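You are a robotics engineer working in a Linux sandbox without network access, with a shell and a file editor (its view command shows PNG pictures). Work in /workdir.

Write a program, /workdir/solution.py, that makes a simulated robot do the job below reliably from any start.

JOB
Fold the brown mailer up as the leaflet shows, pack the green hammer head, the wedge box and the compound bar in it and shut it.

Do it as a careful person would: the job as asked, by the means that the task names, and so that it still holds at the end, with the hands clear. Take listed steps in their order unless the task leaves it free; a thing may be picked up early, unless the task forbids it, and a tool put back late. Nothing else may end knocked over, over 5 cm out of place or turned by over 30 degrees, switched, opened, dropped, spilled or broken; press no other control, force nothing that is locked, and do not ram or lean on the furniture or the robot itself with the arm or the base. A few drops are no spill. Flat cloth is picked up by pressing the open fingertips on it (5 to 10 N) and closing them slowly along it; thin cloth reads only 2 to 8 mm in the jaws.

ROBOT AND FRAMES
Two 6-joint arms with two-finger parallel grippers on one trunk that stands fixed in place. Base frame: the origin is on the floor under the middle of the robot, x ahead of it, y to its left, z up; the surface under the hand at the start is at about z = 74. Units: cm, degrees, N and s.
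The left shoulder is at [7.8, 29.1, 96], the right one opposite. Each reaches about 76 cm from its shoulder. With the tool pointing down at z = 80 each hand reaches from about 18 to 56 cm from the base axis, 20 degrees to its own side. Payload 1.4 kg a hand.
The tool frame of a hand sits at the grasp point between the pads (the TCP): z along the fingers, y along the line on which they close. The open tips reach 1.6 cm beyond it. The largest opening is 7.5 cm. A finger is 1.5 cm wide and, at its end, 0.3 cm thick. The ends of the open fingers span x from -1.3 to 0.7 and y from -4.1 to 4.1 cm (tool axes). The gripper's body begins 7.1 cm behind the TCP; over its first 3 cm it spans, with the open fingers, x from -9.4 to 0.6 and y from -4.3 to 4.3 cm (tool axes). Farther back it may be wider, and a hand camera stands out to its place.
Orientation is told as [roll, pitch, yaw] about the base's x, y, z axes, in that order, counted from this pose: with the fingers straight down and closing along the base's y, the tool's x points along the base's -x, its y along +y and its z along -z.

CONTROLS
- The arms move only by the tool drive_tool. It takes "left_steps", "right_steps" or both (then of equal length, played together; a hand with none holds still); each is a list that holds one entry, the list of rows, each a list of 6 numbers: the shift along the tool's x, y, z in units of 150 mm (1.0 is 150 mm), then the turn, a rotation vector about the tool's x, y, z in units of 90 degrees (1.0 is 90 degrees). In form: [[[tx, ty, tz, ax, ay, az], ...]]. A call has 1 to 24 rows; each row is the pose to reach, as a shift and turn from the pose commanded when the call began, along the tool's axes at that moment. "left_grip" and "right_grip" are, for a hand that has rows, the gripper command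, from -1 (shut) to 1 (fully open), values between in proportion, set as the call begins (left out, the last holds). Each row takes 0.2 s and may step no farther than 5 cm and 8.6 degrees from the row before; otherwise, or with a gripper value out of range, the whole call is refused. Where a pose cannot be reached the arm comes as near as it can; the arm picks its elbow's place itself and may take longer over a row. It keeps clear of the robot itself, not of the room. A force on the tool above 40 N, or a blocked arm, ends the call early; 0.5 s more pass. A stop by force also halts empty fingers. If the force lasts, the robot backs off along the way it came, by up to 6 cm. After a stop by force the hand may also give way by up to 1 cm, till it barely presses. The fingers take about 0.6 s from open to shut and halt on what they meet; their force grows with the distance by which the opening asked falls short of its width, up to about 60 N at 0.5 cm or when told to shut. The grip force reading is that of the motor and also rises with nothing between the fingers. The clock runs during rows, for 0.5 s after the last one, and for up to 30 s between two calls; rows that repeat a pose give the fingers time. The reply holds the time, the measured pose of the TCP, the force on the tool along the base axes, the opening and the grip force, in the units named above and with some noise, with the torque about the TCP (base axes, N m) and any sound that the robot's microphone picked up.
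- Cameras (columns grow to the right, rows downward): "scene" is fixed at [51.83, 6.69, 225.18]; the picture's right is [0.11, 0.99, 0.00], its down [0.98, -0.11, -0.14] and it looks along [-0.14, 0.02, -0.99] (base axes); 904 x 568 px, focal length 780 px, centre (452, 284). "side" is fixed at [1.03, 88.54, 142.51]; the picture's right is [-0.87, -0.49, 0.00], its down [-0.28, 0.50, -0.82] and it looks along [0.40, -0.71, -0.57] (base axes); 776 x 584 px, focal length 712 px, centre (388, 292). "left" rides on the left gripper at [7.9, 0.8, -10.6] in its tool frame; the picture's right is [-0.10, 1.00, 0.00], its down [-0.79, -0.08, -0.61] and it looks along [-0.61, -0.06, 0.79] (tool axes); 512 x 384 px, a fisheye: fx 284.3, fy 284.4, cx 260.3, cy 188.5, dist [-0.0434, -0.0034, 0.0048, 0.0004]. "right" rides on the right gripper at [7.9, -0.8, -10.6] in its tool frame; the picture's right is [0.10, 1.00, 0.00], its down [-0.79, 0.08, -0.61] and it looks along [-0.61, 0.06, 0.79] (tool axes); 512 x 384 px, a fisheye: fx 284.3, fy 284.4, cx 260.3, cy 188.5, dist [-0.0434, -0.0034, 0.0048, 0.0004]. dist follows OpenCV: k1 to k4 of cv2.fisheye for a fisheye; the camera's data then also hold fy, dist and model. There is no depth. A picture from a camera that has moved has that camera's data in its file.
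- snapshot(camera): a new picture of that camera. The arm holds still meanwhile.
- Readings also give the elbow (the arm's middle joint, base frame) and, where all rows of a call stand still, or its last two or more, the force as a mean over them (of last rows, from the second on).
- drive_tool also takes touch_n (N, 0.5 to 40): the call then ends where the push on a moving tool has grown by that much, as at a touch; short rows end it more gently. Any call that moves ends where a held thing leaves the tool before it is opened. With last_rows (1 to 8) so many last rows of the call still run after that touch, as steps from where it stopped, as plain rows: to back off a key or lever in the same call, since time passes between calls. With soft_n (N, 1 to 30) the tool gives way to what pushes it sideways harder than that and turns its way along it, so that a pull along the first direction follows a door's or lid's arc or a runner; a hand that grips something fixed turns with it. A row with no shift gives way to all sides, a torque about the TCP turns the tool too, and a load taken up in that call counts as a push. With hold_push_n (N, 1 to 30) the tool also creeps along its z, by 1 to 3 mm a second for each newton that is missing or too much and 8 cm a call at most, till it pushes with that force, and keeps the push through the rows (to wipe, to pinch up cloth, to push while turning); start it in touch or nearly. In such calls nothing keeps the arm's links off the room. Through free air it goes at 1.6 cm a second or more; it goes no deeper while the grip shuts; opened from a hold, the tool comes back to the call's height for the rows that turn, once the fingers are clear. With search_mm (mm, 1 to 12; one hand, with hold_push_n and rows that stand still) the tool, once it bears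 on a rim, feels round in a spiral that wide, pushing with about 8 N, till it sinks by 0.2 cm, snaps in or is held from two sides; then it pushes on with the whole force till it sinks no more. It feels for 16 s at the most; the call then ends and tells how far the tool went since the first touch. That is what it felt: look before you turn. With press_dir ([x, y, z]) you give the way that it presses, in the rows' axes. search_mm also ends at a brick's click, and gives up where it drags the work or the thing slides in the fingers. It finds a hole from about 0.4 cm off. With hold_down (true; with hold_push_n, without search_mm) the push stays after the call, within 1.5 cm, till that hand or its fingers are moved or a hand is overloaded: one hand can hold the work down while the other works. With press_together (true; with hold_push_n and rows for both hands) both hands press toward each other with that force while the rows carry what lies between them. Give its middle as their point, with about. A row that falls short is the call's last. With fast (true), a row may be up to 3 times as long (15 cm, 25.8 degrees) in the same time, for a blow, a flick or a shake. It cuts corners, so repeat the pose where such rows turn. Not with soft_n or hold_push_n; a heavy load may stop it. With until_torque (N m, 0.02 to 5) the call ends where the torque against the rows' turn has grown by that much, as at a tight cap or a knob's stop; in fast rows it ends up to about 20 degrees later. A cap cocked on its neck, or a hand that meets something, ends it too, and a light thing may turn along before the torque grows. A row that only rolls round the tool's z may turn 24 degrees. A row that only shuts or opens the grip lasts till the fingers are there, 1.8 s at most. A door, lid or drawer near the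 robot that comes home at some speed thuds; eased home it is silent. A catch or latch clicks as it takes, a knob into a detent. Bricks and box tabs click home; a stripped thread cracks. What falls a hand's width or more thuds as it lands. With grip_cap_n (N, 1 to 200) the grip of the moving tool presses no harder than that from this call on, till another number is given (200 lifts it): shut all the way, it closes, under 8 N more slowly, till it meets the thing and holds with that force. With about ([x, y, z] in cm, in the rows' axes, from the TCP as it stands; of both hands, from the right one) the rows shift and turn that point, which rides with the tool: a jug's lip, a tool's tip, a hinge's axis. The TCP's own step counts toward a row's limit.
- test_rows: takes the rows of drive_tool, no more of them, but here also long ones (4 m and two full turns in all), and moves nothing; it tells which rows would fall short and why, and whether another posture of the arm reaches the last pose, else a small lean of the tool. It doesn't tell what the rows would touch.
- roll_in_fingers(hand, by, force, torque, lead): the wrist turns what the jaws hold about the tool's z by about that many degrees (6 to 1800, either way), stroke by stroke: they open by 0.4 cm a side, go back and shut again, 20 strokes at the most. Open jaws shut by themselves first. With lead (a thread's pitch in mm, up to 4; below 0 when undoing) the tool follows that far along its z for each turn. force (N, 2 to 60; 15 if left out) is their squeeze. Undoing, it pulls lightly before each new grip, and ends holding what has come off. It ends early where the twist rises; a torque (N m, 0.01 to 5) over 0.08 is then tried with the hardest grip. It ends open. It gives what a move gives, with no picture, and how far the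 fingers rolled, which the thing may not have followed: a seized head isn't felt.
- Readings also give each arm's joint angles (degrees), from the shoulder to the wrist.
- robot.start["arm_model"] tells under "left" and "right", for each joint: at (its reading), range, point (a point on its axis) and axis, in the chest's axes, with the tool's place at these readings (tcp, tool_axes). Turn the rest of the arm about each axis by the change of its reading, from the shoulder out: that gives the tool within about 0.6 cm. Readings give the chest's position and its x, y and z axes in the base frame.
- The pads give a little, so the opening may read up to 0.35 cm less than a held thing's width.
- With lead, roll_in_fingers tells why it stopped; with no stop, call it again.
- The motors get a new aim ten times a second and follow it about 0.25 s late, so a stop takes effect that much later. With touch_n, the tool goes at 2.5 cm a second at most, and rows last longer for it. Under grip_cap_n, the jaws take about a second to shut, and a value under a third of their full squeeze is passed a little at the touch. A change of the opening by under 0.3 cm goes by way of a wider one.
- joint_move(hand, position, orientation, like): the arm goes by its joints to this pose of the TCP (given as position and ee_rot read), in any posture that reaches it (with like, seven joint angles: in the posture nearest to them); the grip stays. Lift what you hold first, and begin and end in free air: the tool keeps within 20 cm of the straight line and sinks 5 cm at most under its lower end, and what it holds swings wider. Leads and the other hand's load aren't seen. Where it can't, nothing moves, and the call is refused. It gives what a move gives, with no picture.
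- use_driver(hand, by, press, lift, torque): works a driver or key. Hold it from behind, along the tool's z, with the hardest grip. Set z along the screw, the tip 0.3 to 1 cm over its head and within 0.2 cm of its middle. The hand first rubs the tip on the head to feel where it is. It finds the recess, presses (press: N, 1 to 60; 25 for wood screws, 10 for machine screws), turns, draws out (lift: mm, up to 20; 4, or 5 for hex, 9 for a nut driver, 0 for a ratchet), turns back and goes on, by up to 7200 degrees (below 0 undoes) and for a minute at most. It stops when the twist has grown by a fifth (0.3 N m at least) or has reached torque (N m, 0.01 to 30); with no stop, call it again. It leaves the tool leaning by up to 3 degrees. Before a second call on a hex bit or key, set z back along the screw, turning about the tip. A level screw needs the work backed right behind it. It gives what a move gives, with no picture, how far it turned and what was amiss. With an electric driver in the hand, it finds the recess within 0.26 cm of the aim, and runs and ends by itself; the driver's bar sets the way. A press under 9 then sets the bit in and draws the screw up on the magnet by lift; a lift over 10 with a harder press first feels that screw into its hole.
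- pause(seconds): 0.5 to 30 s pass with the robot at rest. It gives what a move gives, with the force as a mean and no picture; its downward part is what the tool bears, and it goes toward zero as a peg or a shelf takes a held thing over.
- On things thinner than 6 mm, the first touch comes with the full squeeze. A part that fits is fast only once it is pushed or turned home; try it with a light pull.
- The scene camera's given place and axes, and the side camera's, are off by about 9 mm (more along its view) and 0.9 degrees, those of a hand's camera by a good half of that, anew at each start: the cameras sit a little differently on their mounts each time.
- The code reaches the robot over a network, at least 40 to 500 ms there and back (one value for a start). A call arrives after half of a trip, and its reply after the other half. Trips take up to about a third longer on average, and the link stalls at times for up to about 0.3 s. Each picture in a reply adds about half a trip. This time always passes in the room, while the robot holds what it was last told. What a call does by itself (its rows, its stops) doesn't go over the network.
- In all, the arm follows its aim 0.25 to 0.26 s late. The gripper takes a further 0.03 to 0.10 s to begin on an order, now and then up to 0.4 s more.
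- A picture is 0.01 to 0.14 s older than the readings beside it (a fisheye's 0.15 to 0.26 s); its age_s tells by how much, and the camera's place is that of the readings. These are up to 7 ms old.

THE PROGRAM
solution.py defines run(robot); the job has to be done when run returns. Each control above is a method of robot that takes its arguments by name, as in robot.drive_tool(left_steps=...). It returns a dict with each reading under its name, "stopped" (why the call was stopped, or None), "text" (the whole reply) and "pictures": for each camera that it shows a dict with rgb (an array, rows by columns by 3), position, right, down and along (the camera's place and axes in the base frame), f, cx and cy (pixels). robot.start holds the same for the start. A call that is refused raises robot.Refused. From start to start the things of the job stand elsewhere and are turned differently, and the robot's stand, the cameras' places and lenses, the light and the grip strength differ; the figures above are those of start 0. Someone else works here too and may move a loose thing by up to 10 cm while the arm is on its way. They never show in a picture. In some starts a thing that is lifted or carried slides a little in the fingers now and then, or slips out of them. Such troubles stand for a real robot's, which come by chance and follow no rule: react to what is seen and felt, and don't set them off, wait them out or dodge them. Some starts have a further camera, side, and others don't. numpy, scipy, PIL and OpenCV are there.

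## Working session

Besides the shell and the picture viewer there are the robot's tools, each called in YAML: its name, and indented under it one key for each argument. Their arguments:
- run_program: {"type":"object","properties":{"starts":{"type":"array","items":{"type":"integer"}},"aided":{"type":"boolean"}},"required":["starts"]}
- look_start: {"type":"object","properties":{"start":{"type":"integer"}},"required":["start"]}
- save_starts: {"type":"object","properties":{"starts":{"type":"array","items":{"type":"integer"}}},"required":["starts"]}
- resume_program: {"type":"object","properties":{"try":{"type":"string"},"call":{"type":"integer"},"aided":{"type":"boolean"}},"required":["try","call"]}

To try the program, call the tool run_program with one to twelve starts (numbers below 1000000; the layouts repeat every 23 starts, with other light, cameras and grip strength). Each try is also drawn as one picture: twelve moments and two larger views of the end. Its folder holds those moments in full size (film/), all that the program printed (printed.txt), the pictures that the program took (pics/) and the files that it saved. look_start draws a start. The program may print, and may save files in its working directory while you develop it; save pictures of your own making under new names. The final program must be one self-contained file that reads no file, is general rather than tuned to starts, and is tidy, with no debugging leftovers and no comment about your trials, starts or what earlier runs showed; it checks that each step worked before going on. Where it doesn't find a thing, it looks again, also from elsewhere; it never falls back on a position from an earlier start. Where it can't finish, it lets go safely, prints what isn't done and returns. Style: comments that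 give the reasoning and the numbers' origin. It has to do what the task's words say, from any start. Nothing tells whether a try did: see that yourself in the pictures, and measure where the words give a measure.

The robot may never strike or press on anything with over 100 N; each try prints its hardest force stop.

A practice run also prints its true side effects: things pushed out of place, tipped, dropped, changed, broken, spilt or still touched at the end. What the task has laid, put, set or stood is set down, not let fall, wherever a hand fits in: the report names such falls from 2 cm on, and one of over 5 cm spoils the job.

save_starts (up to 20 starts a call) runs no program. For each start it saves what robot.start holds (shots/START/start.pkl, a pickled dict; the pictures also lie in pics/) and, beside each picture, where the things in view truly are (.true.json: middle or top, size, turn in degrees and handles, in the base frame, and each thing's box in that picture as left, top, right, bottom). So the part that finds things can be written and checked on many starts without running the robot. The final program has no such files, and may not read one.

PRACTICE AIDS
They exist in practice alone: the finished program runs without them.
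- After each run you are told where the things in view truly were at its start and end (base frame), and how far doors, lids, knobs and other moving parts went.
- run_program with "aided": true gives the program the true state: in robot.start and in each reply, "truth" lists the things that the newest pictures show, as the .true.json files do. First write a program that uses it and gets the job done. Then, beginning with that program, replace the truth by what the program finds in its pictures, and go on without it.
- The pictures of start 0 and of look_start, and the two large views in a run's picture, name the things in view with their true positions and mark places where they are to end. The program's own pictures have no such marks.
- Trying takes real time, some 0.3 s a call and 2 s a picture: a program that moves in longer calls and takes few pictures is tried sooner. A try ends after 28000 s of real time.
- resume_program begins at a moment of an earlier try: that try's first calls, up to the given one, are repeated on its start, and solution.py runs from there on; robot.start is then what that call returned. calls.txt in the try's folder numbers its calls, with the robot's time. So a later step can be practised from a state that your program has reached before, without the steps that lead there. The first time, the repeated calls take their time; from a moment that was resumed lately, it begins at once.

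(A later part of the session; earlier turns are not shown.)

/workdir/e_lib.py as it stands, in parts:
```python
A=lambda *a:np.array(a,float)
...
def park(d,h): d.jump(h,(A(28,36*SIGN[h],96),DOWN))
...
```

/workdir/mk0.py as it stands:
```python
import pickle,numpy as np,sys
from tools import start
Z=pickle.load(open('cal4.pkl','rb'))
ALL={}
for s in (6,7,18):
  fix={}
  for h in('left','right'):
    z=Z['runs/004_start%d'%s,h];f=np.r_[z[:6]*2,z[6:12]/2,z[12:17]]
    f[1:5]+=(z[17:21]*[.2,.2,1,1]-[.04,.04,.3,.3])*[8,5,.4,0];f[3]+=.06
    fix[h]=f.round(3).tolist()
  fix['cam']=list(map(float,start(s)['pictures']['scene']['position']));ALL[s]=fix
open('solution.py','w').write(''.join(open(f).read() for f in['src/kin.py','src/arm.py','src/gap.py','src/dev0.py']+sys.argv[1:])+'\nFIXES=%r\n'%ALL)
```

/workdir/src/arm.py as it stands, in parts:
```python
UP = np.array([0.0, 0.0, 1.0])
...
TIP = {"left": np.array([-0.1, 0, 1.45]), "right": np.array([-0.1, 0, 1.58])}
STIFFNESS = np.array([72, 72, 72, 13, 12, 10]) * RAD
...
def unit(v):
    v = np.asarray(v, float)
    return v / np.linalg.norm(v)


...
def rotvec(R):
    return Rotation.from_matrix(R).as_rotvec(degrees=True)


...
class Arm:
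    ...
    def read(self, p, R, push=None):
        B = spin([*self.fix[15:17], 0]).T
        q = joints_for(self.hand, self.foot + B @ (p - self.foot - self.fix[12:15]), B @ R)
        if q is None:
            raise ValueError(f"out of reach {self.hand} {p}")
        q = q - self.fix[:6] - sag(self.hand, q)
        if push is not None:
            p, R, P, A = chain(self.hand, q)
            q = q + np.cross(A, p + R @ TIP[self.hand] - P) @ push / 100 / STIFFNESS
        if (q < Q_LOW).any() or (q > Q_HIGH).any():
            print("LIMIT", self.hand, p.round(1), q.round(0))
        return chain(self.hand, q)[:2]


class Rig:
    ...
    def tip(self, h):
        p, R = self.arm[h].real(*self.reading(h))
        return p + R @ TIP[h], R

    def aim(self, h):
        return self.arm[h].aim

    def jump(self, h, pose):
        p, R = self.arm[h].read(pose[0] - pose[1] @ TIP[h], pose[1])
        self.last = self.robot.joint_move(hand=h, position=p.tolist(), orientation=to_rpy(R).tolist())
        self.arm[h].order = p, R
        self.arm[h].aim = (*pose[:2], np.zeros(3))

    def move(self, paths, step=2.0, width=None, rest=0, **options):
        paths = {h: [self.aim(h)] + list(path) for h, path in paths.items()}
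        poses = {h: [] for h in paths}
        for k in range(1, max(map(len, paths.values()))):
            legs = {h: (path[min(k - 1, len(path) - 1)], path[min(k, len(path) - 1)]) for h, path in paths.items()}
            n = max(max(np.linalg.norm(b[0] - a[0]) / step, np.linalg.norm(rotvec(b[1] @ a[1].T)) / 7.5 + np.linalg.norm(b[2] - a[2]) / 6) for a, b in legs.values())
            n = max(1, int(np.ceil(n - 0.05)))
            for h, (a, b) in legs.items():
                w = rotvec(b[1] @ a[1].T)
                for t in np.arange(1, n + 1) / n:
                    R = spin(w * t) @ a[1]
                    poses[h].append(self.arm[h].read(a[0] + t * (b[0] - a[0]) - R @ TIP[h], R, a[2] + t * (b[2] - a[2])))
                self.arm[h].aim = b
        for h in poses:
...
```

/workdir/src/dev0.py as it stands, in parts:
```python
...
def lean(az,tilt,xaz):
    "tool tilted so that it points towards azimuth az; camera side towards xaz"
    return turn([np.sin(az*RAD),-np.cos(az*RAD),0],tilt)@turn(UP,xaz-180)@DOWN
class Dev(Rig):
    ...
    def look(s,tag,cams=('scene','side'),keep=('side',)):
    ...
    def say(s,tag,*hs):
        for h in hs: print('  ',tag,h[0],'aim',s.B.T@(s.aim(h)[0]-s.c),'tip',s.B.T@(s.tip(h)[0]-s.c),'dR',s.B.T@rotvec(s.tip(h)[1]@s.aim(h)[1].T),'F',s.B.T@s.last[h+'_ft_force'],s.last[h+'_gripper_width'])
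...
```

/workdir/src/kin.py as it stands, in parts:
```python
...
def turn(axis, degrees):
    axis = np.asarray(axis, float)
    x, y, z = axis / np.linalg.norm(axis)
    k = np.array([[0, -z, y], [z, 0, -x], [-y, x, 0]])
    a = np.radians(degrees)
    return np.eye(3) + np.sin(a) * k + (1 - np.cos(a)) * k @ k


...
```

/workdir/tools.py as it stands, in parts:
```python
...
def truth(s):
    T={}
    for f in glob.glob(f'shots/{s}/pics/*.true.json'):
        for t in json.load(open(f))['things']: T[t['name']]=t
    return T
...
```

```bash
cd /workdir && cat twin.py dry.py plan.py show.py tools.py; ls runs/017_start18 runs/017_start18/film; cat runs/017_start18/printed.txt
```

```text
"""Offline stand-in (my own model) for dry runs of manoeuvres."""
import mujoco,numpy as np,cv2,copy,pickle
exec(open('/workdir/src/kin.py').read())
CAP=[(0,[0,1,1.3],[-1,4,-7],.5),(0,[0,-1,1.3],[-1,-4,-7],.5),(0,[0,1,1.3],[-9,4,-5.5],.5),(0,[0,-1,1.3],[-9,-4,-5.5],.5),
(0,[-8.4,2.7,-8.2],[-8.4,-2.7,-8.2],1.7),(0,[-1,2.8,-8.6],[-1,-2.8,-8.6],1.7),(0,[-4.6,0,-10],[-4.6,0,-15],3.1),(0,[9,1,-12],[9,-1,-12],1.6),(0,[0,0,-12],[8,0,-12],.7),
(1,[2,0,-1],[0,0,2],2.9),(2,[5.2,0,4.3],[7.6,0,7.3],3.6),(2,[2.1,0,3.9],[7.4,0,3.5],2.35),(2,[.4,-1.8,.5],[.4,1.8,.5],3.6),(3,[5,0,3.4],[25.2,0,.3],4.06),(4,[0,0,0],[26,0,0],5.2)]
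LK=np.array([c[0] for c in CAP]);CX=np.array([[*c[1],*c[2],c[3]] for c in CAP],float)
def caps(h,q):
    p,R,P,A=chain(h,q);s=SIGN[h]
    def fr(a,b,y):
        x=(b-a)/np.linalg.norm(b-a);return np.stack([x,y,np.cross(x,y)],1)
    x5=R[:,2];z5=A[4]*s
    F=[(p,R),(P[4],np.stack([x5,np.cross(z5,x5),z5],1)),(P[3],fr(P[3],P[4],A[3])),(P[2],fr(P[2],P[3],A[3])),(P[1],fr(P[1],P[2],A[3]))]
    o=np.array([F[k][0] for k in LK]);M=np.array([F[k][1] for k in LK])
    return o+np.einsum('kij,kj->ki',M,CX[:,:3]),o+np.einsum('kij,kj->ki',M,CX[:,3:6])
def segd(a,b,c,d):
    u=b-a;v=d-c;w=a-c;A=(u*u).sum(-1)+1e-9;B=(u*v).sum(-1);C=(v*v).sum(-1)+1e-9;D=(u*w).sum(-1);E=(v*w).sum(-1)
    s=np.clip((B*E-C*D)/(A*C-B*B+1e-9),0,1);t=np.clip((B*s+E)/C,0,1);s=np.clip((B*t-D)/A,0,1)
    return np.linalg.norm(w+s[...,None]*u-t[...,None]*v,axis=-1)
def gaps(Q):
    (a,b),(c,d)=E=[caps(h,Q[h]) for h in SIGN];r=CX[:,6]
    g=segd(a[:,None],b[:,None],c[None],d[None])-r[:,None]-r;hh=np.outer(LK==0,LK==0)
    out={'arm':g[~hh].min(),'hand':g[hh].min()}
    for h,(a,b) in zip(SIGN,E):
        p=(a+np.linspace(0,1,5)[:,None,None]*(b-a))[:,:-2]
        g1=np.hypot(np.maximum(p[...,0]-16,0),np.maximum(p[...,2]-89.2,0));g2=np.hypot(p[...,0]+1,p[...,1])-3
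        g3=np.sqrt((p[...,0]-5)**2+(abs(p[...,1])-30)**2+np.maximum(abs(p[...,2]-90)-6,0)**2)-6
        own=(segd(a[:9,None],b[:9,None],a[None,-2:],b[None,-2:])-r[:9,None]-r[-2:]).min()
        out['body'+h[0]]=min((np.minimum(np.minimum(g1,g2),g3)-r[:-2]).min(),own+2)
        out['lim'+h[0]]=min((Q[h]-Q_LOW).min(),(Q_HIGH-Q[h]).min())
    return out
T=.14
def panels():
    R=lambda u0,u1,v0,v1:[(u0,v0),(u1,v0),(u1,v1),(u0,v1)]
    P=[('floor',None,(0,0),None,R(-10.32,10.32,-6.15,6.15),0),('front wall','floor',(0,-6.15),(-1,0),R(-10,10,-12.85,-6.15),20),('back wall','floor',(0,6.15),(1,0),R(-10,10,6.15,12.88),20),
       ('lid','back wall',(0,12.88),(1,0),R(-9.2,9.2,12.88,24.86),18.4),('tuck flap','lid',(0,24.86),(1,0),[(-8.75,24.86),(8.75,24.86),(8.75,29),(8.2,30.4),(6.75,31),(-6.75,31),(-8.2,30.4),(-8.75,29)],17.5)]
    for n,s in(('right',1),('left',-1)):
        M=lambda L,t=1:[(s*u,t*v) for u,v in L];ear=[(10,6.5),(10,12.6),(13.4,12.45),(15.75,11),(15.75,6.9),(15.4,6.55)]
        P+=[(n+' front ear','front wall',(s*10,0),(0,-s),M(ear,-1),6.1),(n+' back ear','back wall',(s*10,0),(0,-s),M(ear),6.1),
            (n+' outer wall','floor',(s*10.32,0),(0,-s),M(R(10.32,17.02,-6.3,6.3)),12.3),(n+' wall top',n+' outer wall',(s*17.02,0),(0,-s),M(R(17.02,17.7,-5.87,5.87)),11.7),
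            (n+' inner wall',n+' wall top',(s*17.7,0),(0,-s),M([(17.7,-5.87),(24.2,-5.6),(24.2,5.6),(17.7,5.87)]),11.7),
            (n+' lid wing','lid',(s*9.2,0),(0,-s),M([(9.2,13.15),(10.3,13.4),(11.45,13.9),(13.17,15.45),(15,18.3),(15,22.2),(9.2,24.15)]),11)]
    return P
PAN=panels()
f3=lambda v:' '.join('%.5f'%(x/100) for x in np.ravel(v))
def build(c,yaw,items,par):
    A=[];act=[];eq=[]
    def mesh(V): A.append('<mesh name="m%d" vertex="%s"/>'%(len(A),f3(V)));return 'type="mesh" mesh="m%d"'%(len(A)-1)
    def panel(p):
        n,_,o,ax,poly,L=p;V=np.array(poly);area=abs(cv2.contourArea(V.astype(np.float32)));lo,hi=V.min(0),V.max(0)
        g='type="box" pos="%s" size="%s"'%(f3([*(lo+hi)/2,0]),f3([*(hi-lo)/2,T])) if abs(area-np.prod(hi-lo))<.01 else mesh([(u,v,z) for u,v in poly for z in(-T,T)])
        j='<joint name="%s" pos="%s" axis="%d %d 0" stiffness="%f" damping="%f" frictionloss="%f" armature="2e-5" range="-100 %d"/>'%(n,f3([*o,0]),*ax,par['k']*L,L*3e-4,par['k']*L*.015,100 if 'top' in n else 170) if ax else '<freejoint name="floor"/>'
        head='pos="%s" euler="0 0 %f"'%(f3([*c,74+T]),yaw) if not ax else ''
        return '<body name="%s" %s>%s<geom name="%s" %s mass="%f" friction="%f" rgba=".8 .6 .35 1"/>%s</body>'%(n,head,j,n,g,area*5e-5,par['mu'],''.join(panel(k) for k in PAN if k[1]==n))
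    W=panel(PAN[0])
    for h in SIGN:
        p,R,P,Ax=chain(h,Q_HOME);a,b=caps(h,Q_HOME);ct='contype="%d" conaffinity="%d"'%((2,5) if h=='left' else (4,3));s=''
        for k in range(6):
            s+='<body gravcomp="1"><joint name="%s%d" pos="%s" axis="%s" armature="%f" damping="%f" frictionloss="%f" solimpfriction=".999 .999 .001"/><inertial pos="%s" mass="%f" diaginertia=".001 .001 .001"/>'%(h,k,f3(P[k]),f3(Ax[k]*100),.05 if k<3 else .004,6 if k<3 else .9,par['fr']*(.35 if k<3 else .06),f3(P[min(k+1,5)]/2+P[k]/2),[.2,1.4,1,.45,.4,.3][k])
            act.append('<position joint="%s%d" kp="%f"/>'%(h,k,[72,72,68,14,11.5,9][k]*par['kp']))
            for i in np.nonzero(LK==5-k)[0] if k<5 else ():s+='<geom name="%s arm%d" type="capsule" fromto="%s" size="%f" %s rgba=".7 .7 .7 1"/>'%(h[0].upper(),i,f3([a[i],b[i]]),CX[i,6]/100-.006,ct)
        N=h[0].upper();G=lambda n,g,m=.05:'<geom name="%s %s" %s mass="%f" %s friction="%f" rgba=".35 .35 %f 1"/>'%(N,n,g,m,ct,par['muf'],.35 if h=='left' else .5)
        s+='<body name="%stool" gravcomp="1" pos="%s" xyaxes="%s">'%(h,f3(p),f3(R.T[:2]*100))+G('plate','type="box" pos="-.044 0 -.0845" size=".05 .043 .0135"',.3)+G('motor','type="cylinder" pos="-.044 0 -.135" size=".03 .04"')+G('cam','type="sphere" pos=".088 %f -.118" size=".017"'%(.008*SIGN[h]))+G('stalk','type="capsule" fromto="0 0 -.12 .08 0 -.12" size=".006"')
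        for t in(1,-1):
            sec=[(1.55,.45,-.65,.25,.25),(-.25,.5,-2,.4,.3),(-2.4,.55,-4.3,1.1,.4),(-5.5,.6,-9,2.4,.6),(-7.1,.6,-9.4,2.4,2.4)]
            s+='<body gravcomp="1"><joint name="%sf%d" type="slide" axis="0 %d 0" armature="2" damping="150" range="0 .0375"/>'%(h,t,t)
            for i in range(4): s+=G('f%d%s'%(i,'+-'[t<0]),mesh([v for z,x1,x0,t1,t0 in sec[i:i+2] for v in((x1,0,z),(x1,t*t1,z),(x0,0,z),(x0,t*t0,z))]),.01)
            s+='</body>';act.append('<position joint="%sf%d" kp="24000" forcerange="-50 50"/>'%(h,t))
        eq.append('<joint joint1="%sf1" joint2="%sf-1" solref=".004 1"/>'%(h,h));W+=s+'</body>'*7
    for n,(p,y,sz,m) in items.items(): W+='<body name="%s" pos="%s" euler="0 0 %f"><freejoint/><geom name="%s" type="box" size="%s" mass="%f" friction=".5" rgba=".3 .8 .3 1"/></body>'%(n,f3(p),y,n,f3(np.array(sz)/2),m)
    return mujoco.MjModel.from_xml_string('<mujoco><option timestep=".001" integrator="implicitfast" cone="elliptic" impratio="10"/><default><geom solref=".004 1" solimp=".97 .995 .001"/></default><asset>%s</asset><worldbody><geom name="table" type="plane" pos="0 0 .74" size="2 2 .1" friction="%f" rgba=".5 .6 .7 1"/>%s</worldbody><actuator>%s</actuator><equality>%s</equality></mujoco>'%(''.join(A),par['mut'],W,''.join(act),''.join(eq)))
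PAR=dict(k=.05,y0=8,y1=.0,mu=.5,mut=.6,muf=1.,fr=1,kp=1)
class Twin:
    class Refused(Exception):pass
    twin=True
    def __init__(s,c=(37,-2),yaw=-90,items={},**par):
        s.par={**PAR,**par};s.m=m=build(c,yaw,items,s.par);s.d=mujoco.MjData(m);s.items=items
        s.J={h:[m.joint(h+str(k)).qposadr[0] for k in range(6)] for h in SIGN};s.C=np.array([m.joint(p[0]).qposadr[0] for p in PAN[1:]])
        s.cmd={h:(np.array([28,35*SIGN[h],96.]),DOWN) for h in SIGN};s.q={h:joints_for(h,*s.cmd[h]) for h in SIGN};s.w={h:7.5 for h in SIGN};s.wn=dict(s.w)
        for h in SIGN:
            s.d.qpos[s.J[h]]=np.radians(s.q[h]-Q_HOME)
            for t in(1,-1): s.d.joint(h+'f%d'%t).qpos=.0375
        s.touch={};s.worst={};s.latch=set();s.sound='';s.film=None;s.play(s.q,.2);s.start=s.reply()
    def play(s,Q,dur):
        n=int(dur/.01);q0=dict(s.q);m,d=s.m,s.d;f=np.zeros(6)
        for i in range(n):
            for k,h in enumerate(SIGN):
                if h in Q: s.q[h]=q0[h]+(Q[h]-q0[h])*(i+1)/n
                s.wn[h]+=np.clip((s.w[h] or -.3)-s.wn[h],-.125,.125)
                d.ctrl[8*k:8*k+6]=np.radians(s.q[h]-Q_HOME);d.ctrl[8*k+6:8*k+8]=s.wn[h]/200
            mujoco.mj_step(m,d,10)
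            a=d.qpos[s.C];y=np.radians(s.par['y0'])+s.par['y1']*abs(a);m.qpos_spring[s.C]=np.clip(m.qpos_spring[s.C],a-y,a+y)
            if i%5==0:
                for j,c in enumerate(d.contact):
                    a,b=sorted(m.geom(g).name for g in c.geom)
                    if a[1]==' ': mujoco.mj_contactForce(m,d,j,f);k=a.rstrip('+-')+':'+short(b);s.touch[k]=max(s.touch.get(k,0),f[0])
        for k,v in gaps(s.q).items(): s.worst[k]=min(s.worst.get(k,99),v)
        if s.film is not None: s.film.append(d.qpos.copy())
    def report(s):
        t=' '.join('%s=%.0f'%x for x in sorted(s.touch.items()) if x[1]>.05)+' | '+' '.join('%s%s=%.1f'%('!!'*bool(v<.5),k,v) for k,v in s.worst.items() if v<(6 if 'lim' in k else 3));s.touch={};s.worst={};return t
    def reply(s):
        r=dict(clock=round(s.d.time,1),stopped=None,text='')
        for h in SIGN:
            q=np.degrees(s.d.qpos[s.J[h]])+Q_HOME;p,R,P,A=chain(h,q);k=8*(h=='right')
            w=np.linalg.lstsq(np.c_[np.cross(A,p-P)/100,A],-s.d.actuator_force[k:k+6],rcond=None)[0]
            r.update({h+'_position':p,h+'_ee_rot':to_rpy(R),h+'_ft_force':w[:3],h+'_gripper_width':round(200*s.d.joint(h+'f1').qpos[0],2)})
        return r
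    def drive_tool(s,**k):
        H=[h for h in SIGN if h+'_steps' in k];c0=dict(s.cmd)
        for h in H:
            if h+'_grip' in k: s.w[h]=(k[h+'_grip']+1)*3.75
        for i in range(len(k[H[0]+'_steps'][0])):
            Q={}
            for h in H:
                r=np.array(k[h+'_steps'][0][i]);p,R=c0[h];new=p+R@r[:3]*15,R@Rotation.from_rotvec(r[3:]*90,degrees=True).as_matrix()
                w=Rotation.from_matrix(s.cmd[h][1].T@new[1]).as_rotvec(degrees=True);L=np.linalg.norm(new[0]-s.cmd[h][0]);f=3 if k.get('fast') else 1
                if L>5*f or np.linalg.norm(w)>8.6*f: raise s.Refused('row %d too long %.1f %s'%(i,L,w))
                s.cmd[h]=new;Q[h]=joints_for(h,*new)
            s.play(Q,.2)
        s.play({},.5);return s.reply()
    def joint_move(s,hand,position,orientation):
        s.cmd[hand]=np.array(position),from_rpy(orientation);q=joints_for(hand,*s.cmd[hand]);q0=s.q[hand]
        for t in range(1,9): s.play({hand:q0+(q-q0)*t/8},.15)
        s.play({},.5);return s.reply()
    def pause(s,seconds): s.play({},min(seconds,1));return s.reply()
    def snapshot(s,camera):
        T=[]
        for n in ['floor',*s.items]:
            b=s.d.body(n);R=b.xmat.reshape(3,3)
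            T.append(dict(name='brown mailer' if n=='floor' else n,centre=(b.xpos*100).round(1),yaw=round(np.degrees(np.arctan2(R[1,0],R[0,0]))),tilt=round(np.degrees(np.arccos(min(1,R[2,2]))))))
        T+=[dict(name='brown mailer '+p[0],now=round(float(np.degrees(a)),1)) for p,a in zip(PAN[1:],s.d.qpos[s.C])]
        return dict(truth=T,pictures={camera:dict(position=np.zeros(3),qpos=s.d.qpos.copy())})
    def draw(s,qpos,eye,at,half=22,size=(330,260)):
        d=mujoco.MjData(s.m);d.qpos[:]=qpos;mujoco.mj_forward(s.m,d);eye=np.array(eye,float);z=np.array(at)-eye;L=np.linalg.norm(z);z/=L
        x=np.cross(z,[0,0,1]);x/=np.linalg.norm(x);y=np.cross(z,x);w,h=size;U,V=np.meshgrid((np.arange(w)-w/2)*2*half/w/L,(np.arange(h)-h/2)*2*half/w/L)
        vec=z+U[...,None]*x+V[...,None]*y;gid=np.zeros(w*h,np.int32);dist=np.zeros(w*h);nrm=np.zeros(w*h*3)
        mujoco.mj_multiRay(s.m,d,eye/100,vec.ravel(),None,1,-1,gid,dist,nrm,w*h,10)
        im=(s.m.geom_rgba[gid,:3]*(.55+.45*abs(nrm.reshape(-1,3)@np.array([.5,.3,.81])))[:,None]*(gid>=0)[:,None]).reshape(h,w,3)*300
        g=s.m.geom_bodyid[gid].reshape(h,w);im[1:,1:][(g[1:,1:]!=g[:-1,1:])|(g[1:,1:]!=g[1:,:-1])]*=.45
        return np.clip(im,0,255).astype(np.uint8)
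def short(n): return n if n[1]==' ' or ' ' not in n else ''.join(w[0] for w in n.split())
"""python3 dry.py [load=state] [save=state] [par=..]: run solution.py on the stand-in"""
import sys,time
from twin import *
import twin
o=dict(a.split('=') for a in sys.argv[1:]);load=o.pop('load',None);save=o.pop('save',None);view=o.pop('view','-40,-60,45');sl=o.pop('sl',':')
t=pickle.load(open('v/%s.pkl'%load,'rb')) if load else Twin(**{k:eval(v) for k,v in o.items()})
t.start=t.reply();g={};exec(open('solution.py').read(),g);d=g['Dev'](t);t0=time.time()
try: g['exp'](d)
finally:
    if save: pickle.dump(t,open('v/%s.pkl'%save,'wb'))
    ims=[]
    for tag,c,p,cen in eval('d.ims[%s]'%sl):
        for e in view.split('/'):
            im=t.draw(p['qpos'],cen+eval(e),cen+[2,0,9]);cv2.putText(im,tag,(4,16),0,.5,(255,255,0),1,cv2.LINE_AA);ims.append(im)
    while len(ims)%4: ims.append(ims[0]*0)
    if ims: cv2.imwrite('v/a.png',np.vstack([np.hstack(ims[i:i+4]) for i in range(0,len(ims),4)])[...,::-1])
    print('real %.0f s'%(time.time()-t0))
from twin import *
import builtins
G={};exec(open('src/kin.py').read()+open('src/arm.py').read().replace('print("LIMIT"','("LIMIT"')+open('src/dev0.py').read(),G);G['SAG'][:]=0
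lean,ori,UP,RAD,STIFF=[G[k] for k in'lean ori UP RAD STIFFNESS'.split()]
A=lambda *a:np.array(a,float);Z=np.zeros(3);TIP=A(-.1,0,1.55)
def cmd(h,pose,c,yaw):
    B=turn(UP,yaw);R=B@pose[1];t=A(*c,74)+B@pose[0];q=joints_for(h,t-R@TIP,R)
    if q is None: return None
    if len(pose)>2:
        p,R,P,Ax=chain(h,q);q=q+np.cross(Ax,t-P)@(B@pose[2])/100/STIFF
    return q
def score(states,c=(37,-2),yaw=-90):
    W={}
    for l,r in states:
        Q={'left':cmd('left',l,c,yaw),'right':cmd('right',r,c,yaw)}
        if Q['left'] is None or Q['right'] is None: return -50,{}
        g={k:v*(2 if 'body' in k else .5 if 'lim' in k else 1) for k,v in gaps(Q).items()}
        for h in SIGN:
            a,b=caps(h,Q[h]);g['tab'+h[0]]=(np.minimum(a[4:,2],b[4:,2])-CX[4:,6]).min()-71+(abs((l if h=='left' else r)[-1][2])/3.5 if len(l if h=='left' else r)>2 else 0)
        for k,v in g.items(): W[k]=min(W.get(k,99),v)
    return min(W.values()),W
def search(f,bounds,n=900,seed=0):
    rng=np.random.default_rng(seed);lo,hi=np.array(list(bounds.values()),float).T;X=rng.uniform(lo,hi,(n//3,len(lo)));S=[f(*x)[0] for x in X]
    x=X[np.argmax(S)];s=max(S)
    for i in range(2*n//3):
        y=np.clip(x+rng.normal(size=len(lo))*(hi-lo)*rng.choice([.02,.06,.15]),lo,hi);t=f(*y)[0]
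        if t>s:x,s=y,t
    print(' '.join('%s=%.0f'%k for k in zip(bounds,x)),'->',show(f(*x)))
def show(r): return '%.1f '%r[0]+' '.join('%s=%.1f'%k for k in r[1].items() if k[1]<r[0]+4)
from tools import *
import sys
run=sorted(glob.glob('runs/*'))[-1] if len(sys.argv)<2 or sys.argv[1]=='-' else glob.glob('runs/'+sys.argv[1]+'*')[0]
I=pickle.load(open(run+'/ims.pkl','rb'));o=[]
if len(sys.argv)>2: I=eval('I['+sys.argv[2]+']')
for tag,c,p,cen in I:
    im=p['rgb'];im=(255*np.clip(im/np.percentile(im,99.5),0,1)**.7).astype(np.uint8)
    if c in('side','scene'):
        u=project(p,cen+[3,0,7]);r=p['f']*27/np.linalg.norm(p['position']-cen);k=200/r
        im=cv2.warpAffine(im,np.array([[k,0,200-k*u[0]],[0,k,150-k*u[1]]]),(400,300),flags=cv2.INTER_CUBIC)
    else: im=cv2.resize(im[::-1,::-1],(400,300),interpolation=cv2.INTER_AREA)
    cv2.putText(im,tag,(4,16),0,.55,(255,255,0),1,cv2.LINE_AA);o.append(im)
n=4
while len(o)%n:o.append(o[0]*0)
cv2.imwrite('v/a.png',np.vstack([np.hstack(o[i:i+n]) for i in range(0,len(o),n)])[...,::-1])
import json,pickle,glob,numpy as np,cv2
np.set_printoptions(precision=2,suppress=True,linewidth=200)
def truth(s):
    T={}
    for f in glob.glob(f'shots/{s}/pics/*.true.json'):
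        for t in json.load(open(f))['things']: T[t['name']]=t
    return T
def start(s): return pickle.load(open(f'shots/{s}/start.pkl','rb'))
def project(p,X):
    d=np.asarray(X,float)-np.asarray(p['position'])
    x=d@np.asarray(p['right']);y=d@np.asarray(p['down']);z=d@np.asarray(p['along'])
    if p.get('model')=='fisheye':
        r=np.hypot(x,y)+1e-9;th=np.arctan2(r,z);k=p['dist']
        td=th*(1+k[0]*th**2+k[1]*th**4+k[2]*th**6+k[3]*th**8)
        return np.stack([p['cx']+p['f']*td*x/r,p['cy']+p['fy']*td*y/r],-1)
    return np.stack([p['cx']+p['f']*x/z,p['cy']+p['f']*y/z],-1)
def rect(p,c,yaw,ext=(-28,28,-16,34),res=20,z=74.3):
    u=np.arange(ext[0],ext[1],1/res);v=np.arange(ext[3],ext[2],-1/res)
    U,V=np.meshgrid(u,v);a=np.radians(yaw)
    X=np.stack([c[0]+U*np.cos(a)-V*np.sin(a),c[1]+U*np.sin(a)+V*np.cos(a),U*0+z],-1)
    q=project(p,X).astype(np.float32)
    return cv2.remap(p['rgb'],q[...,0],q[...,1],cv2.INTER_CUBIC)
runs/017_start18:
calls.txt
film
film.png
ims.pkl
log.pkl
pics
printed.txt
solution.py

runs/017_start18/film:
00_0s.png
01_6s.png
02_14s.png
03_29s.png
04_42s.png
05_50s.png
06_52s.png
07_60s.png
08_76s.png
09_85s.png
10_93s.png
11_98s.png
   pressed l aim [-12.5  -9.5   0.3] tip [-12.43  -9.67   0.04] dR [-0.18 -0.05 -0.12] F [2.41 1.55 3.5 ] 0.01
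   pressed r aim [ 4.  27.   0.3] tip [ 3.96 26.9   0.57] dR [-0.4  -0.17  0.28] F [-0.2  -0.73  4.5 ] 0.01
   dragged l aim [-19.64   2.11   0.3 ] tip [-19.76   2.18  -0.22] dR [ 0.41  0.62 -0.33] F [-0.89 -5.88  2.2 ] 0.01
   dragged r aim [15.5  21.33  0.3 ] tip [14.76 22.31  0.47] dR [2.18 1.32 0.1 ] F [-3.    4.83  4.1 ] 0.01
drag t 13.8 [37.9 -2.6] -124.0 0  
   pressed l aim [-12.5  -9.5   0.3] tip [-12.41  -9.75   0.09] dR [-0.55  0.05  0.01] F [0.33 0.94 3.8 ] 0.01
   pressed r aim [ 4.  27.   0.3] tip [ 4.05 26.92  0.55] dR [-0.16  0.   -0.01] F [-2.99  4.26  5.  ] 0.01
   dragged l aim [-17.41  -6.65   0.3 ] tip [-17.53  -6.83   0.03] dR [ 0.14  0.54 -0.33] F [ 2.39 -5.87  4.7 ] 0.01
   dragged r aim [ 5.75 26.03  0.3 ] tip [ 5.04 26.49  0.43] dR [1.3  1.34 0.3 ] F [-1.48  2.38  4.6 ] 0.01
drag t 22.6 [38.7 -1.4] -129.0 0  
   pressed l aim [-12.5  -9.5   0.3] tip [-12.47  -9.74   0.04] dR [-0.22 -0.1   0.01] F [0.06 0.56 5.3 ] 0.01
   pressed r aim [ 4.  27.   0.3] tip [ 4.01 27.    0.52] dR [-0.06 -0.05  0.07] F [-3.52  1.65  3.8 ] 0.01
   dragged l aim [-15.33  -8.01   0.3 ] tip [-15.47  -8.18   0.07] dR [-0.19  0.46 -0.23] F [ 1.88 -1.69  2.2 ] 0.01
   dragged r aim [ 4.89 26.56  0.3 ] tip [ 4.53 26.78  0.48] dR [0.48 0.61 0.26] F [-4.75  2.21  4.7 ] 0.01
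drag t 30.8 [39.4 -0.6] -132.0 0  
   push l aim [ -2.   -10.88   0.35] tip [-1.12 -5.04  2.5 ] dR [11.38 -1.03 -2.05] F [ 0.32 -2.   -0.1 ] 3.99
   push r aim [-1.   4.   0.3] tip [-0.78  3.95  0.1 ] dR [ 0.18 -0.49  0.29] F [ 2.57  4.47 16.6 ] 0.01
   up l aim [-2.   -8.02  5.84] tip [-1.42 -4.53  6.79] dR [ 7.18 -0.68 -1.88] F [-1.13 -1.29  1.1 ] 3.99
up t 41.5 [39.4 -0.6] -132.0 0  
let t 43.7 [39.4 -0.6] -132.0 0  
   push l aim [ -2.   -10.88   0.35] tip [-1.06 -2.46  4.03] dR [16.39 -0.83 -2.96] F [ 0.52 -2.22 -1.4 ] 3.99
   push r aim [-1.   4.   0.3] tip [-0.77  3.78  0.09] dR [-0.68 -0.53  0.27] F [ 0.12  4.95 15.1 ] 0.01
   up l aim [-2.   -8.02  5.84] tip [-1.17 -3.87  6.63] dR [ 8.45 -1.03 -2.43] F [-0.18 -0.7   0.2 ] 3.99
up t 50.0 [39.3 -0.5] -132.0 0  
let t 52.1 [39.3 -0.5] -132.0 0  
   push l aim [ -2.   -10.88   0.35] tip [ -1.79 -10.51   0.24] dR [ 0.76 -0.44 -0.54] F [-0.86 -6.96  2.4 ] 4.01
   push r aim [-1.   4.   0.3] tip [-0.77  4.03  0.09] dR [-0.44 -0.34  0.08] F [ 0.22  2.89 14.6 ] 0.01
   up l aim [-2.   -8.02  5.84] tip [-1.52 -5.14  6.71] dR [ 6.22 -0.45 -1.32] F [-0.38 -3.17  0.2 ] 3.99
up t 58.2 [39.3 -0.6] -132.0 0  
let t 60.1 [39.3 -0.6] -132.0 0  
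   push r aim [12.67 20.93  0.35] tip [12.51 20.75  0.42] dR [-0.29  0.02 -0.01] F [3.58 3.49 5.5 ] 4.0
   push l aim [ 4.  -0.   0.3] tip [ 4.17 -0.39  0.08] dR [-0.69  0.33 -0.19] F [ 0.06 -2.91 14.8 ] 0.0
   up r aim [12.67 16.06 12.12] tip [12.13 14.17 11.28] dR [-3.82  0.21  0.11] F [-1.95  2.01 -0.5 ] 4.01
up t 75.7 [39.3 -0.6] -132.0 0  
let t 77.6 [39.3 -0.6] -132.0 0  
   push r aim [12.67 20.93  0.35] tip [12.25 20.52  0.45] dR [-1.    0.4  -0.03] F [6.33 5.97 5.3 ] 4.06
   push l aim [ 4.  -0.   0.3] tip [ 4.15 -0.36  0.07] dR [-0.69  0.43 -0.19] F [-0.56 -6.56 15.4 ] 0.0
   up r aim [12.67 16.06 12.12] tip [11.82 13.05 10.82] dR [-5.16 -0.17  0.43] F [-0.48  1.58 -1.6 ] 4.02
up t 85.0 [39.3 -0.6] -132.0 0  
let t 87.2 [39.3 -0.6] -132.0 0  
   push r aim [12.67 20.93  0.35] tip [12.49 21.2   0.41] dR [ 0.14  0.28 -0.1 ] F [1.71 2.88 4.2 ] 4.02
   push l aim [ 4.  -0.   0.3] tip [ 4.08 -0.39  0.05] dR [-0.98  0.63 -0.29] F [-0.51  2.36 16.7 ] 0.0
   up r aim [12.67 16.06 12.12] tip [12.29 14.81 11.61] dR [-2.71  0.01  0.15] F [-5.38  4.03  0.6 ] 3.99
up t 94.7 [39.3 -0.6] -132.0 0  
let t 96.5 [39.3 -0.6] -132.0 0  
```

View /workdir/start0/pics/000_side.png

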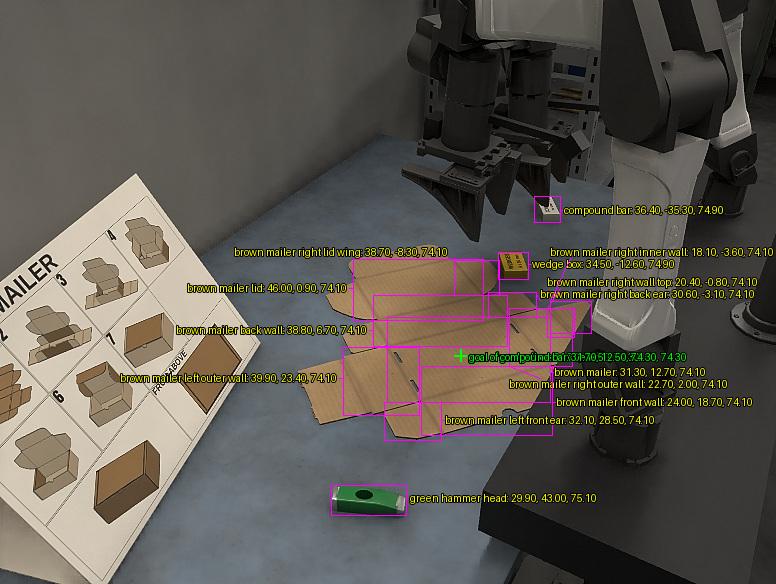

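```bash
cd /workdir && python3 - <<'E'
import re
s=open('src/arm.py').read()
s=s.replace("q = q + np.cross(A, p + R @ TIP[self.hand] - P) @ push / 100 / STIFFNESS","q = q + (np.cross(A, p + R @ TIP[self.hand] - P) @ push[:3] + A @ push[3:]) / 100 / STIFFNESS")
s=s.replace("paths = {h: [self.aim(h)] + list(path) for h, path in paths.items()}","paths = {h: [(p, R, np.r_[F, 0, 0, 0][:6]) for p, R, F in [self.aim(h), *path]] for h, path in paths.items()}")
s=s.replace("np.linalg.norm(b[2] - a[2]) / 6","np.linalg.norm((b[2] - a[2]) / [6, 6, 6, 30, 30, 30])")
open('src/arm.py','w').write(s)
from tools import *
for n in (6,7,18):
    T=truth(n);print(n,[(k,T[k]['centre']) for k in T if 'mailer' not in k])
E
cat > e2.py <<'E'
def nip(d,h,name,H,out,W,xaz,N=18,cap=8,share=.7,steps=(4,8,14,22,35),pitch=0):
    out=unit(out);H=A(*H,.28);ax=np.cross(out,UP);w=min(7.5,W+.9)
    R0=lean(0,0,xaz);R0=turn(R0[:,1],pitch)@R0;I=H-out*.4
    def P(a,F=0,s=1,z=0):
        M=turn(ax,a-2.2);r=M@out*w/2;f=-F*UP
        return d.c+d.B@(I+r+z*UP+off),d.B@M@R0,np.r_[d.B@f,d.B@np.cross(-r*(2*s-1),f)]
    off=Z;d.jump(h,P(0,z=6));d.move({h:[P(0,z=.8)]},width=w,grip_cap_n=200)
    off=d.B.T@(d.aim(h)[0]-d.tip(h)[0])*[1,1,0]
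    d.move({h:[P(0),P(0,N,share)]},step=.5);d.say('%s N%g cap%g'%(name,N,cap),h)
    d.move({h:[]},width=W-.6,grip_cap_n=cap,rest=4);d.say('shut %.1f'%d.last[h+'_grip_force'],h)
    c,B=d.c,d.B;a0=0
    for a in steps:
        w=d.last[h+'_gripper_width']
        d.move({h:[P(b,N,1.08) for b in np.linspace(a0,a,5)[1:]]});a0=a
        d.ang.pop(name,0);d.look(None,cams=(h,) if a!=14 else (h,'side'));d.c,d.B=c,B
        print('    a',a,'is',d.ang.get(name),'w',d.last[h+'_gripper_width'],'g',d.last[h+'_grip_force'],'dR %.1f'%(ax@B.T@rotvec(d.tip(h)[1]@d.aim(h)[1].T)),'dp',B.T@(d.tip(h)[0]-d.aim(h)[0]))
    d.move({h:[P(a,4)]},width=7.5);d.move({h:[P(a),P(a,z=3),P(0,z=9)]},step=3);d.look(name)
def exp(d):
    park(d,L);park(d,Rt)
    N,cap={18:(18,8),6:(18,12),7:(14,5)}[d.n]
    for h,s in((Rt,1),(L,-1)):
        nip(d,h,h[0]+'iw',(17.7*s,0),(s,0,0),6.55,-90,N,cap)
        nip(d,h,h[0]+'be',(10*s,9),(s,0,0),5.75,-90,N,cap)
        if h==Rt: nip(d,h,'fw',(5,-6.15),(0,-1,0),6.7,0,N,cap)
        park(d,h)
E
python3 mk0.py e_lib.py e2.py && python3 dry.py c=37.3,-3.6 yaw=-98 2>&1 | tail -50
```

```text
6 [('green hammer head', [30.8, 34.7, 75.1]), ('wedge box', [40.8, -37.6, 74.9]), ('compound bar', [51.2, -18.5, 74.9])]
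7 [('green hammer head', [40.5, 47.3, 75.1]), ('wedge box', [23.8, -25.0, 74.9]), ('compound bar', [46.6, -31.4, 74.9])]
18 [('green hammer head', [37.7, 41.1, 75.1]), ('wedge box', [49.4, -35.2, 74.9]), ('compound bar', [31.2, -35.1, 74.9])]
   riw N18 cap8 r aim [20.91 -0.12  0.14] tip [21.08  0.08  0.13] dR [ 0.3  -0.3   0.12] F [ 0.62  0.79 17.91] 7.45
real 1 s
Traceback (most recent call last):
  File "/workdir/dry.py", line 8, in <module>
    try: g['exp'](d)
         ~~~~~~~~^^^
  File "<string>", line 330, in exp
  File "<string>", line 318, in nip
KeyError: 'right_grip_force'
```

```bash
cd /workdir && python3 - <<'E'
s=open('twin.py').read()
s=s.replace("h+'_ft_force':w[:3],","h+'_ft_force':w[:3],h+'_grip_force':round(-s.d.actuator_force[k+6],1),")
s=s.replace("            if h+'_grip' in k: s.w","            if 'grip_cap_n' in k: i=6+8*(h=='right');f=min(50,k['grip_cap_n']);s.m.actuator_forcerange[i:i+2]=-f,50\n            if h+'_grip' in k: s.w")
open('twin.py','w').write(s)
E
python3 dry.py c=37.3,-3.6 yaw=-98 2>&1 | grep -v "^    a [48] \|a 22\|shut"
```

```text
   riw N18 cap8 r aim [20.91 -0.12  0.14] tip [21.08  0.08  0.13] dR [ 0.3  -0.3   0.12] F [ 0.62  0.79 17.91] 7.45
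    a 14 is 14.2 w 6.19 g 8.0 dR 1.4 dp [0.86 0.17 0.07]
    a 35 is 20.0 w 5.9 g -5.6 dR 1.6 dp [0.86 0.17 0.15]
riw t 19.1 [37.2 -3.7] -98 0 riw=20.8 
      R f0:riw=19 R f0:rwt=20 R f0:table=8 | 
   rbe N18 cap8 r aim [12.72  8.92  0.15] tip [12.92  9.13  0.14] dR [ 0.22 -0.05  0.1 ] F [ 0.73  0.77 17.82] 6.65
    a 14 is 15.0 w 5.53 g 8.0 dR 1.0 dp [0.78 0.2  0.08]
    a 35 is 35.2 w 5.38 g 8.0 dR 1.1 dp [0.82 0.21 0.18]
LIMIT right [ 44.4 -15.7  80.1] [ 27.  72.  39.  89. 116.  40.]
rbe t 34.6 [37.2 -3.6] -98 0 rbe=27.2 riw=20.8 
      R f0:bw=18 R f0:rbe=14 R f0:table=10 | !!limr=-1.1
   fw N18 cap8 r aim [ 5.13 -9.4   0.14] tip [ 4.91 -9.57  0.14] dR [-0.22  0.29 -0.11] F [-0.93 -0.73 17.97] 7.5
    a 14 is 14.1 w 6.49 g 8.0 dR 0.9 dp [-0.2  -0.73  0.07]
    a 35 is 34.1 w 6.35 g 8.0 dR 1.0 dp [-0.2  -0.78  0.17]
fw t 50.1 [37.1 -3.7] -98 0 fw=26.1 rbe=27.2 riw=20.8 
      R f0:floor=19 R f0:fw=14 R f0:table=12 | 
   liw N18 cap8 l aim [-21.11  -0.     0.14] tip [-20.96   0.13   0.14] dR [ 0.29  0.2  -0.26] F [ 1.09  0.43 17.91] 7.44
    a 14 is 13.5 w 6.2 g 8.0 dR 1.0 dp [-0.72  0.12  0.05]
    a 35 is 19.2 w 5.91 g -5.1 dR 1.1 dp [-0.7   0.13  0.12]
liw t 67.3 [37.1 -3.5] -98 0 fw=26.1 liw=19.8 rbe=27.2 riw=20.8 
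      L f0:liw=19 L f0:low=6 L f0:lwt=19 L f0:table=11 | 
   lbe N18 cap8 l aim [-12.73   9.     0.15] tip [-13.01   9.19   0.14] dR [ 0.21  0.05 -0.07] F [-0.76  0.59 17.87] 6.65
    a 14 is 14.8 w 5.53 g 8.0 dR 0.8 dp [-0.77  0.18  0.07]
real 13 s
Traceback (most recent call last):
  File "/workdir/dry.py", line 8, in <module>
    try: g['exp'](d)
         ~~~~~~~~^^^
  File "<string>", line 331, in exp
  File "<string>", line 322, in nip
  File "<string>", line 166, in move
  File "<string>", line 121, in read
ValueError: out of reach left [47.54  6.87 76.44]
```

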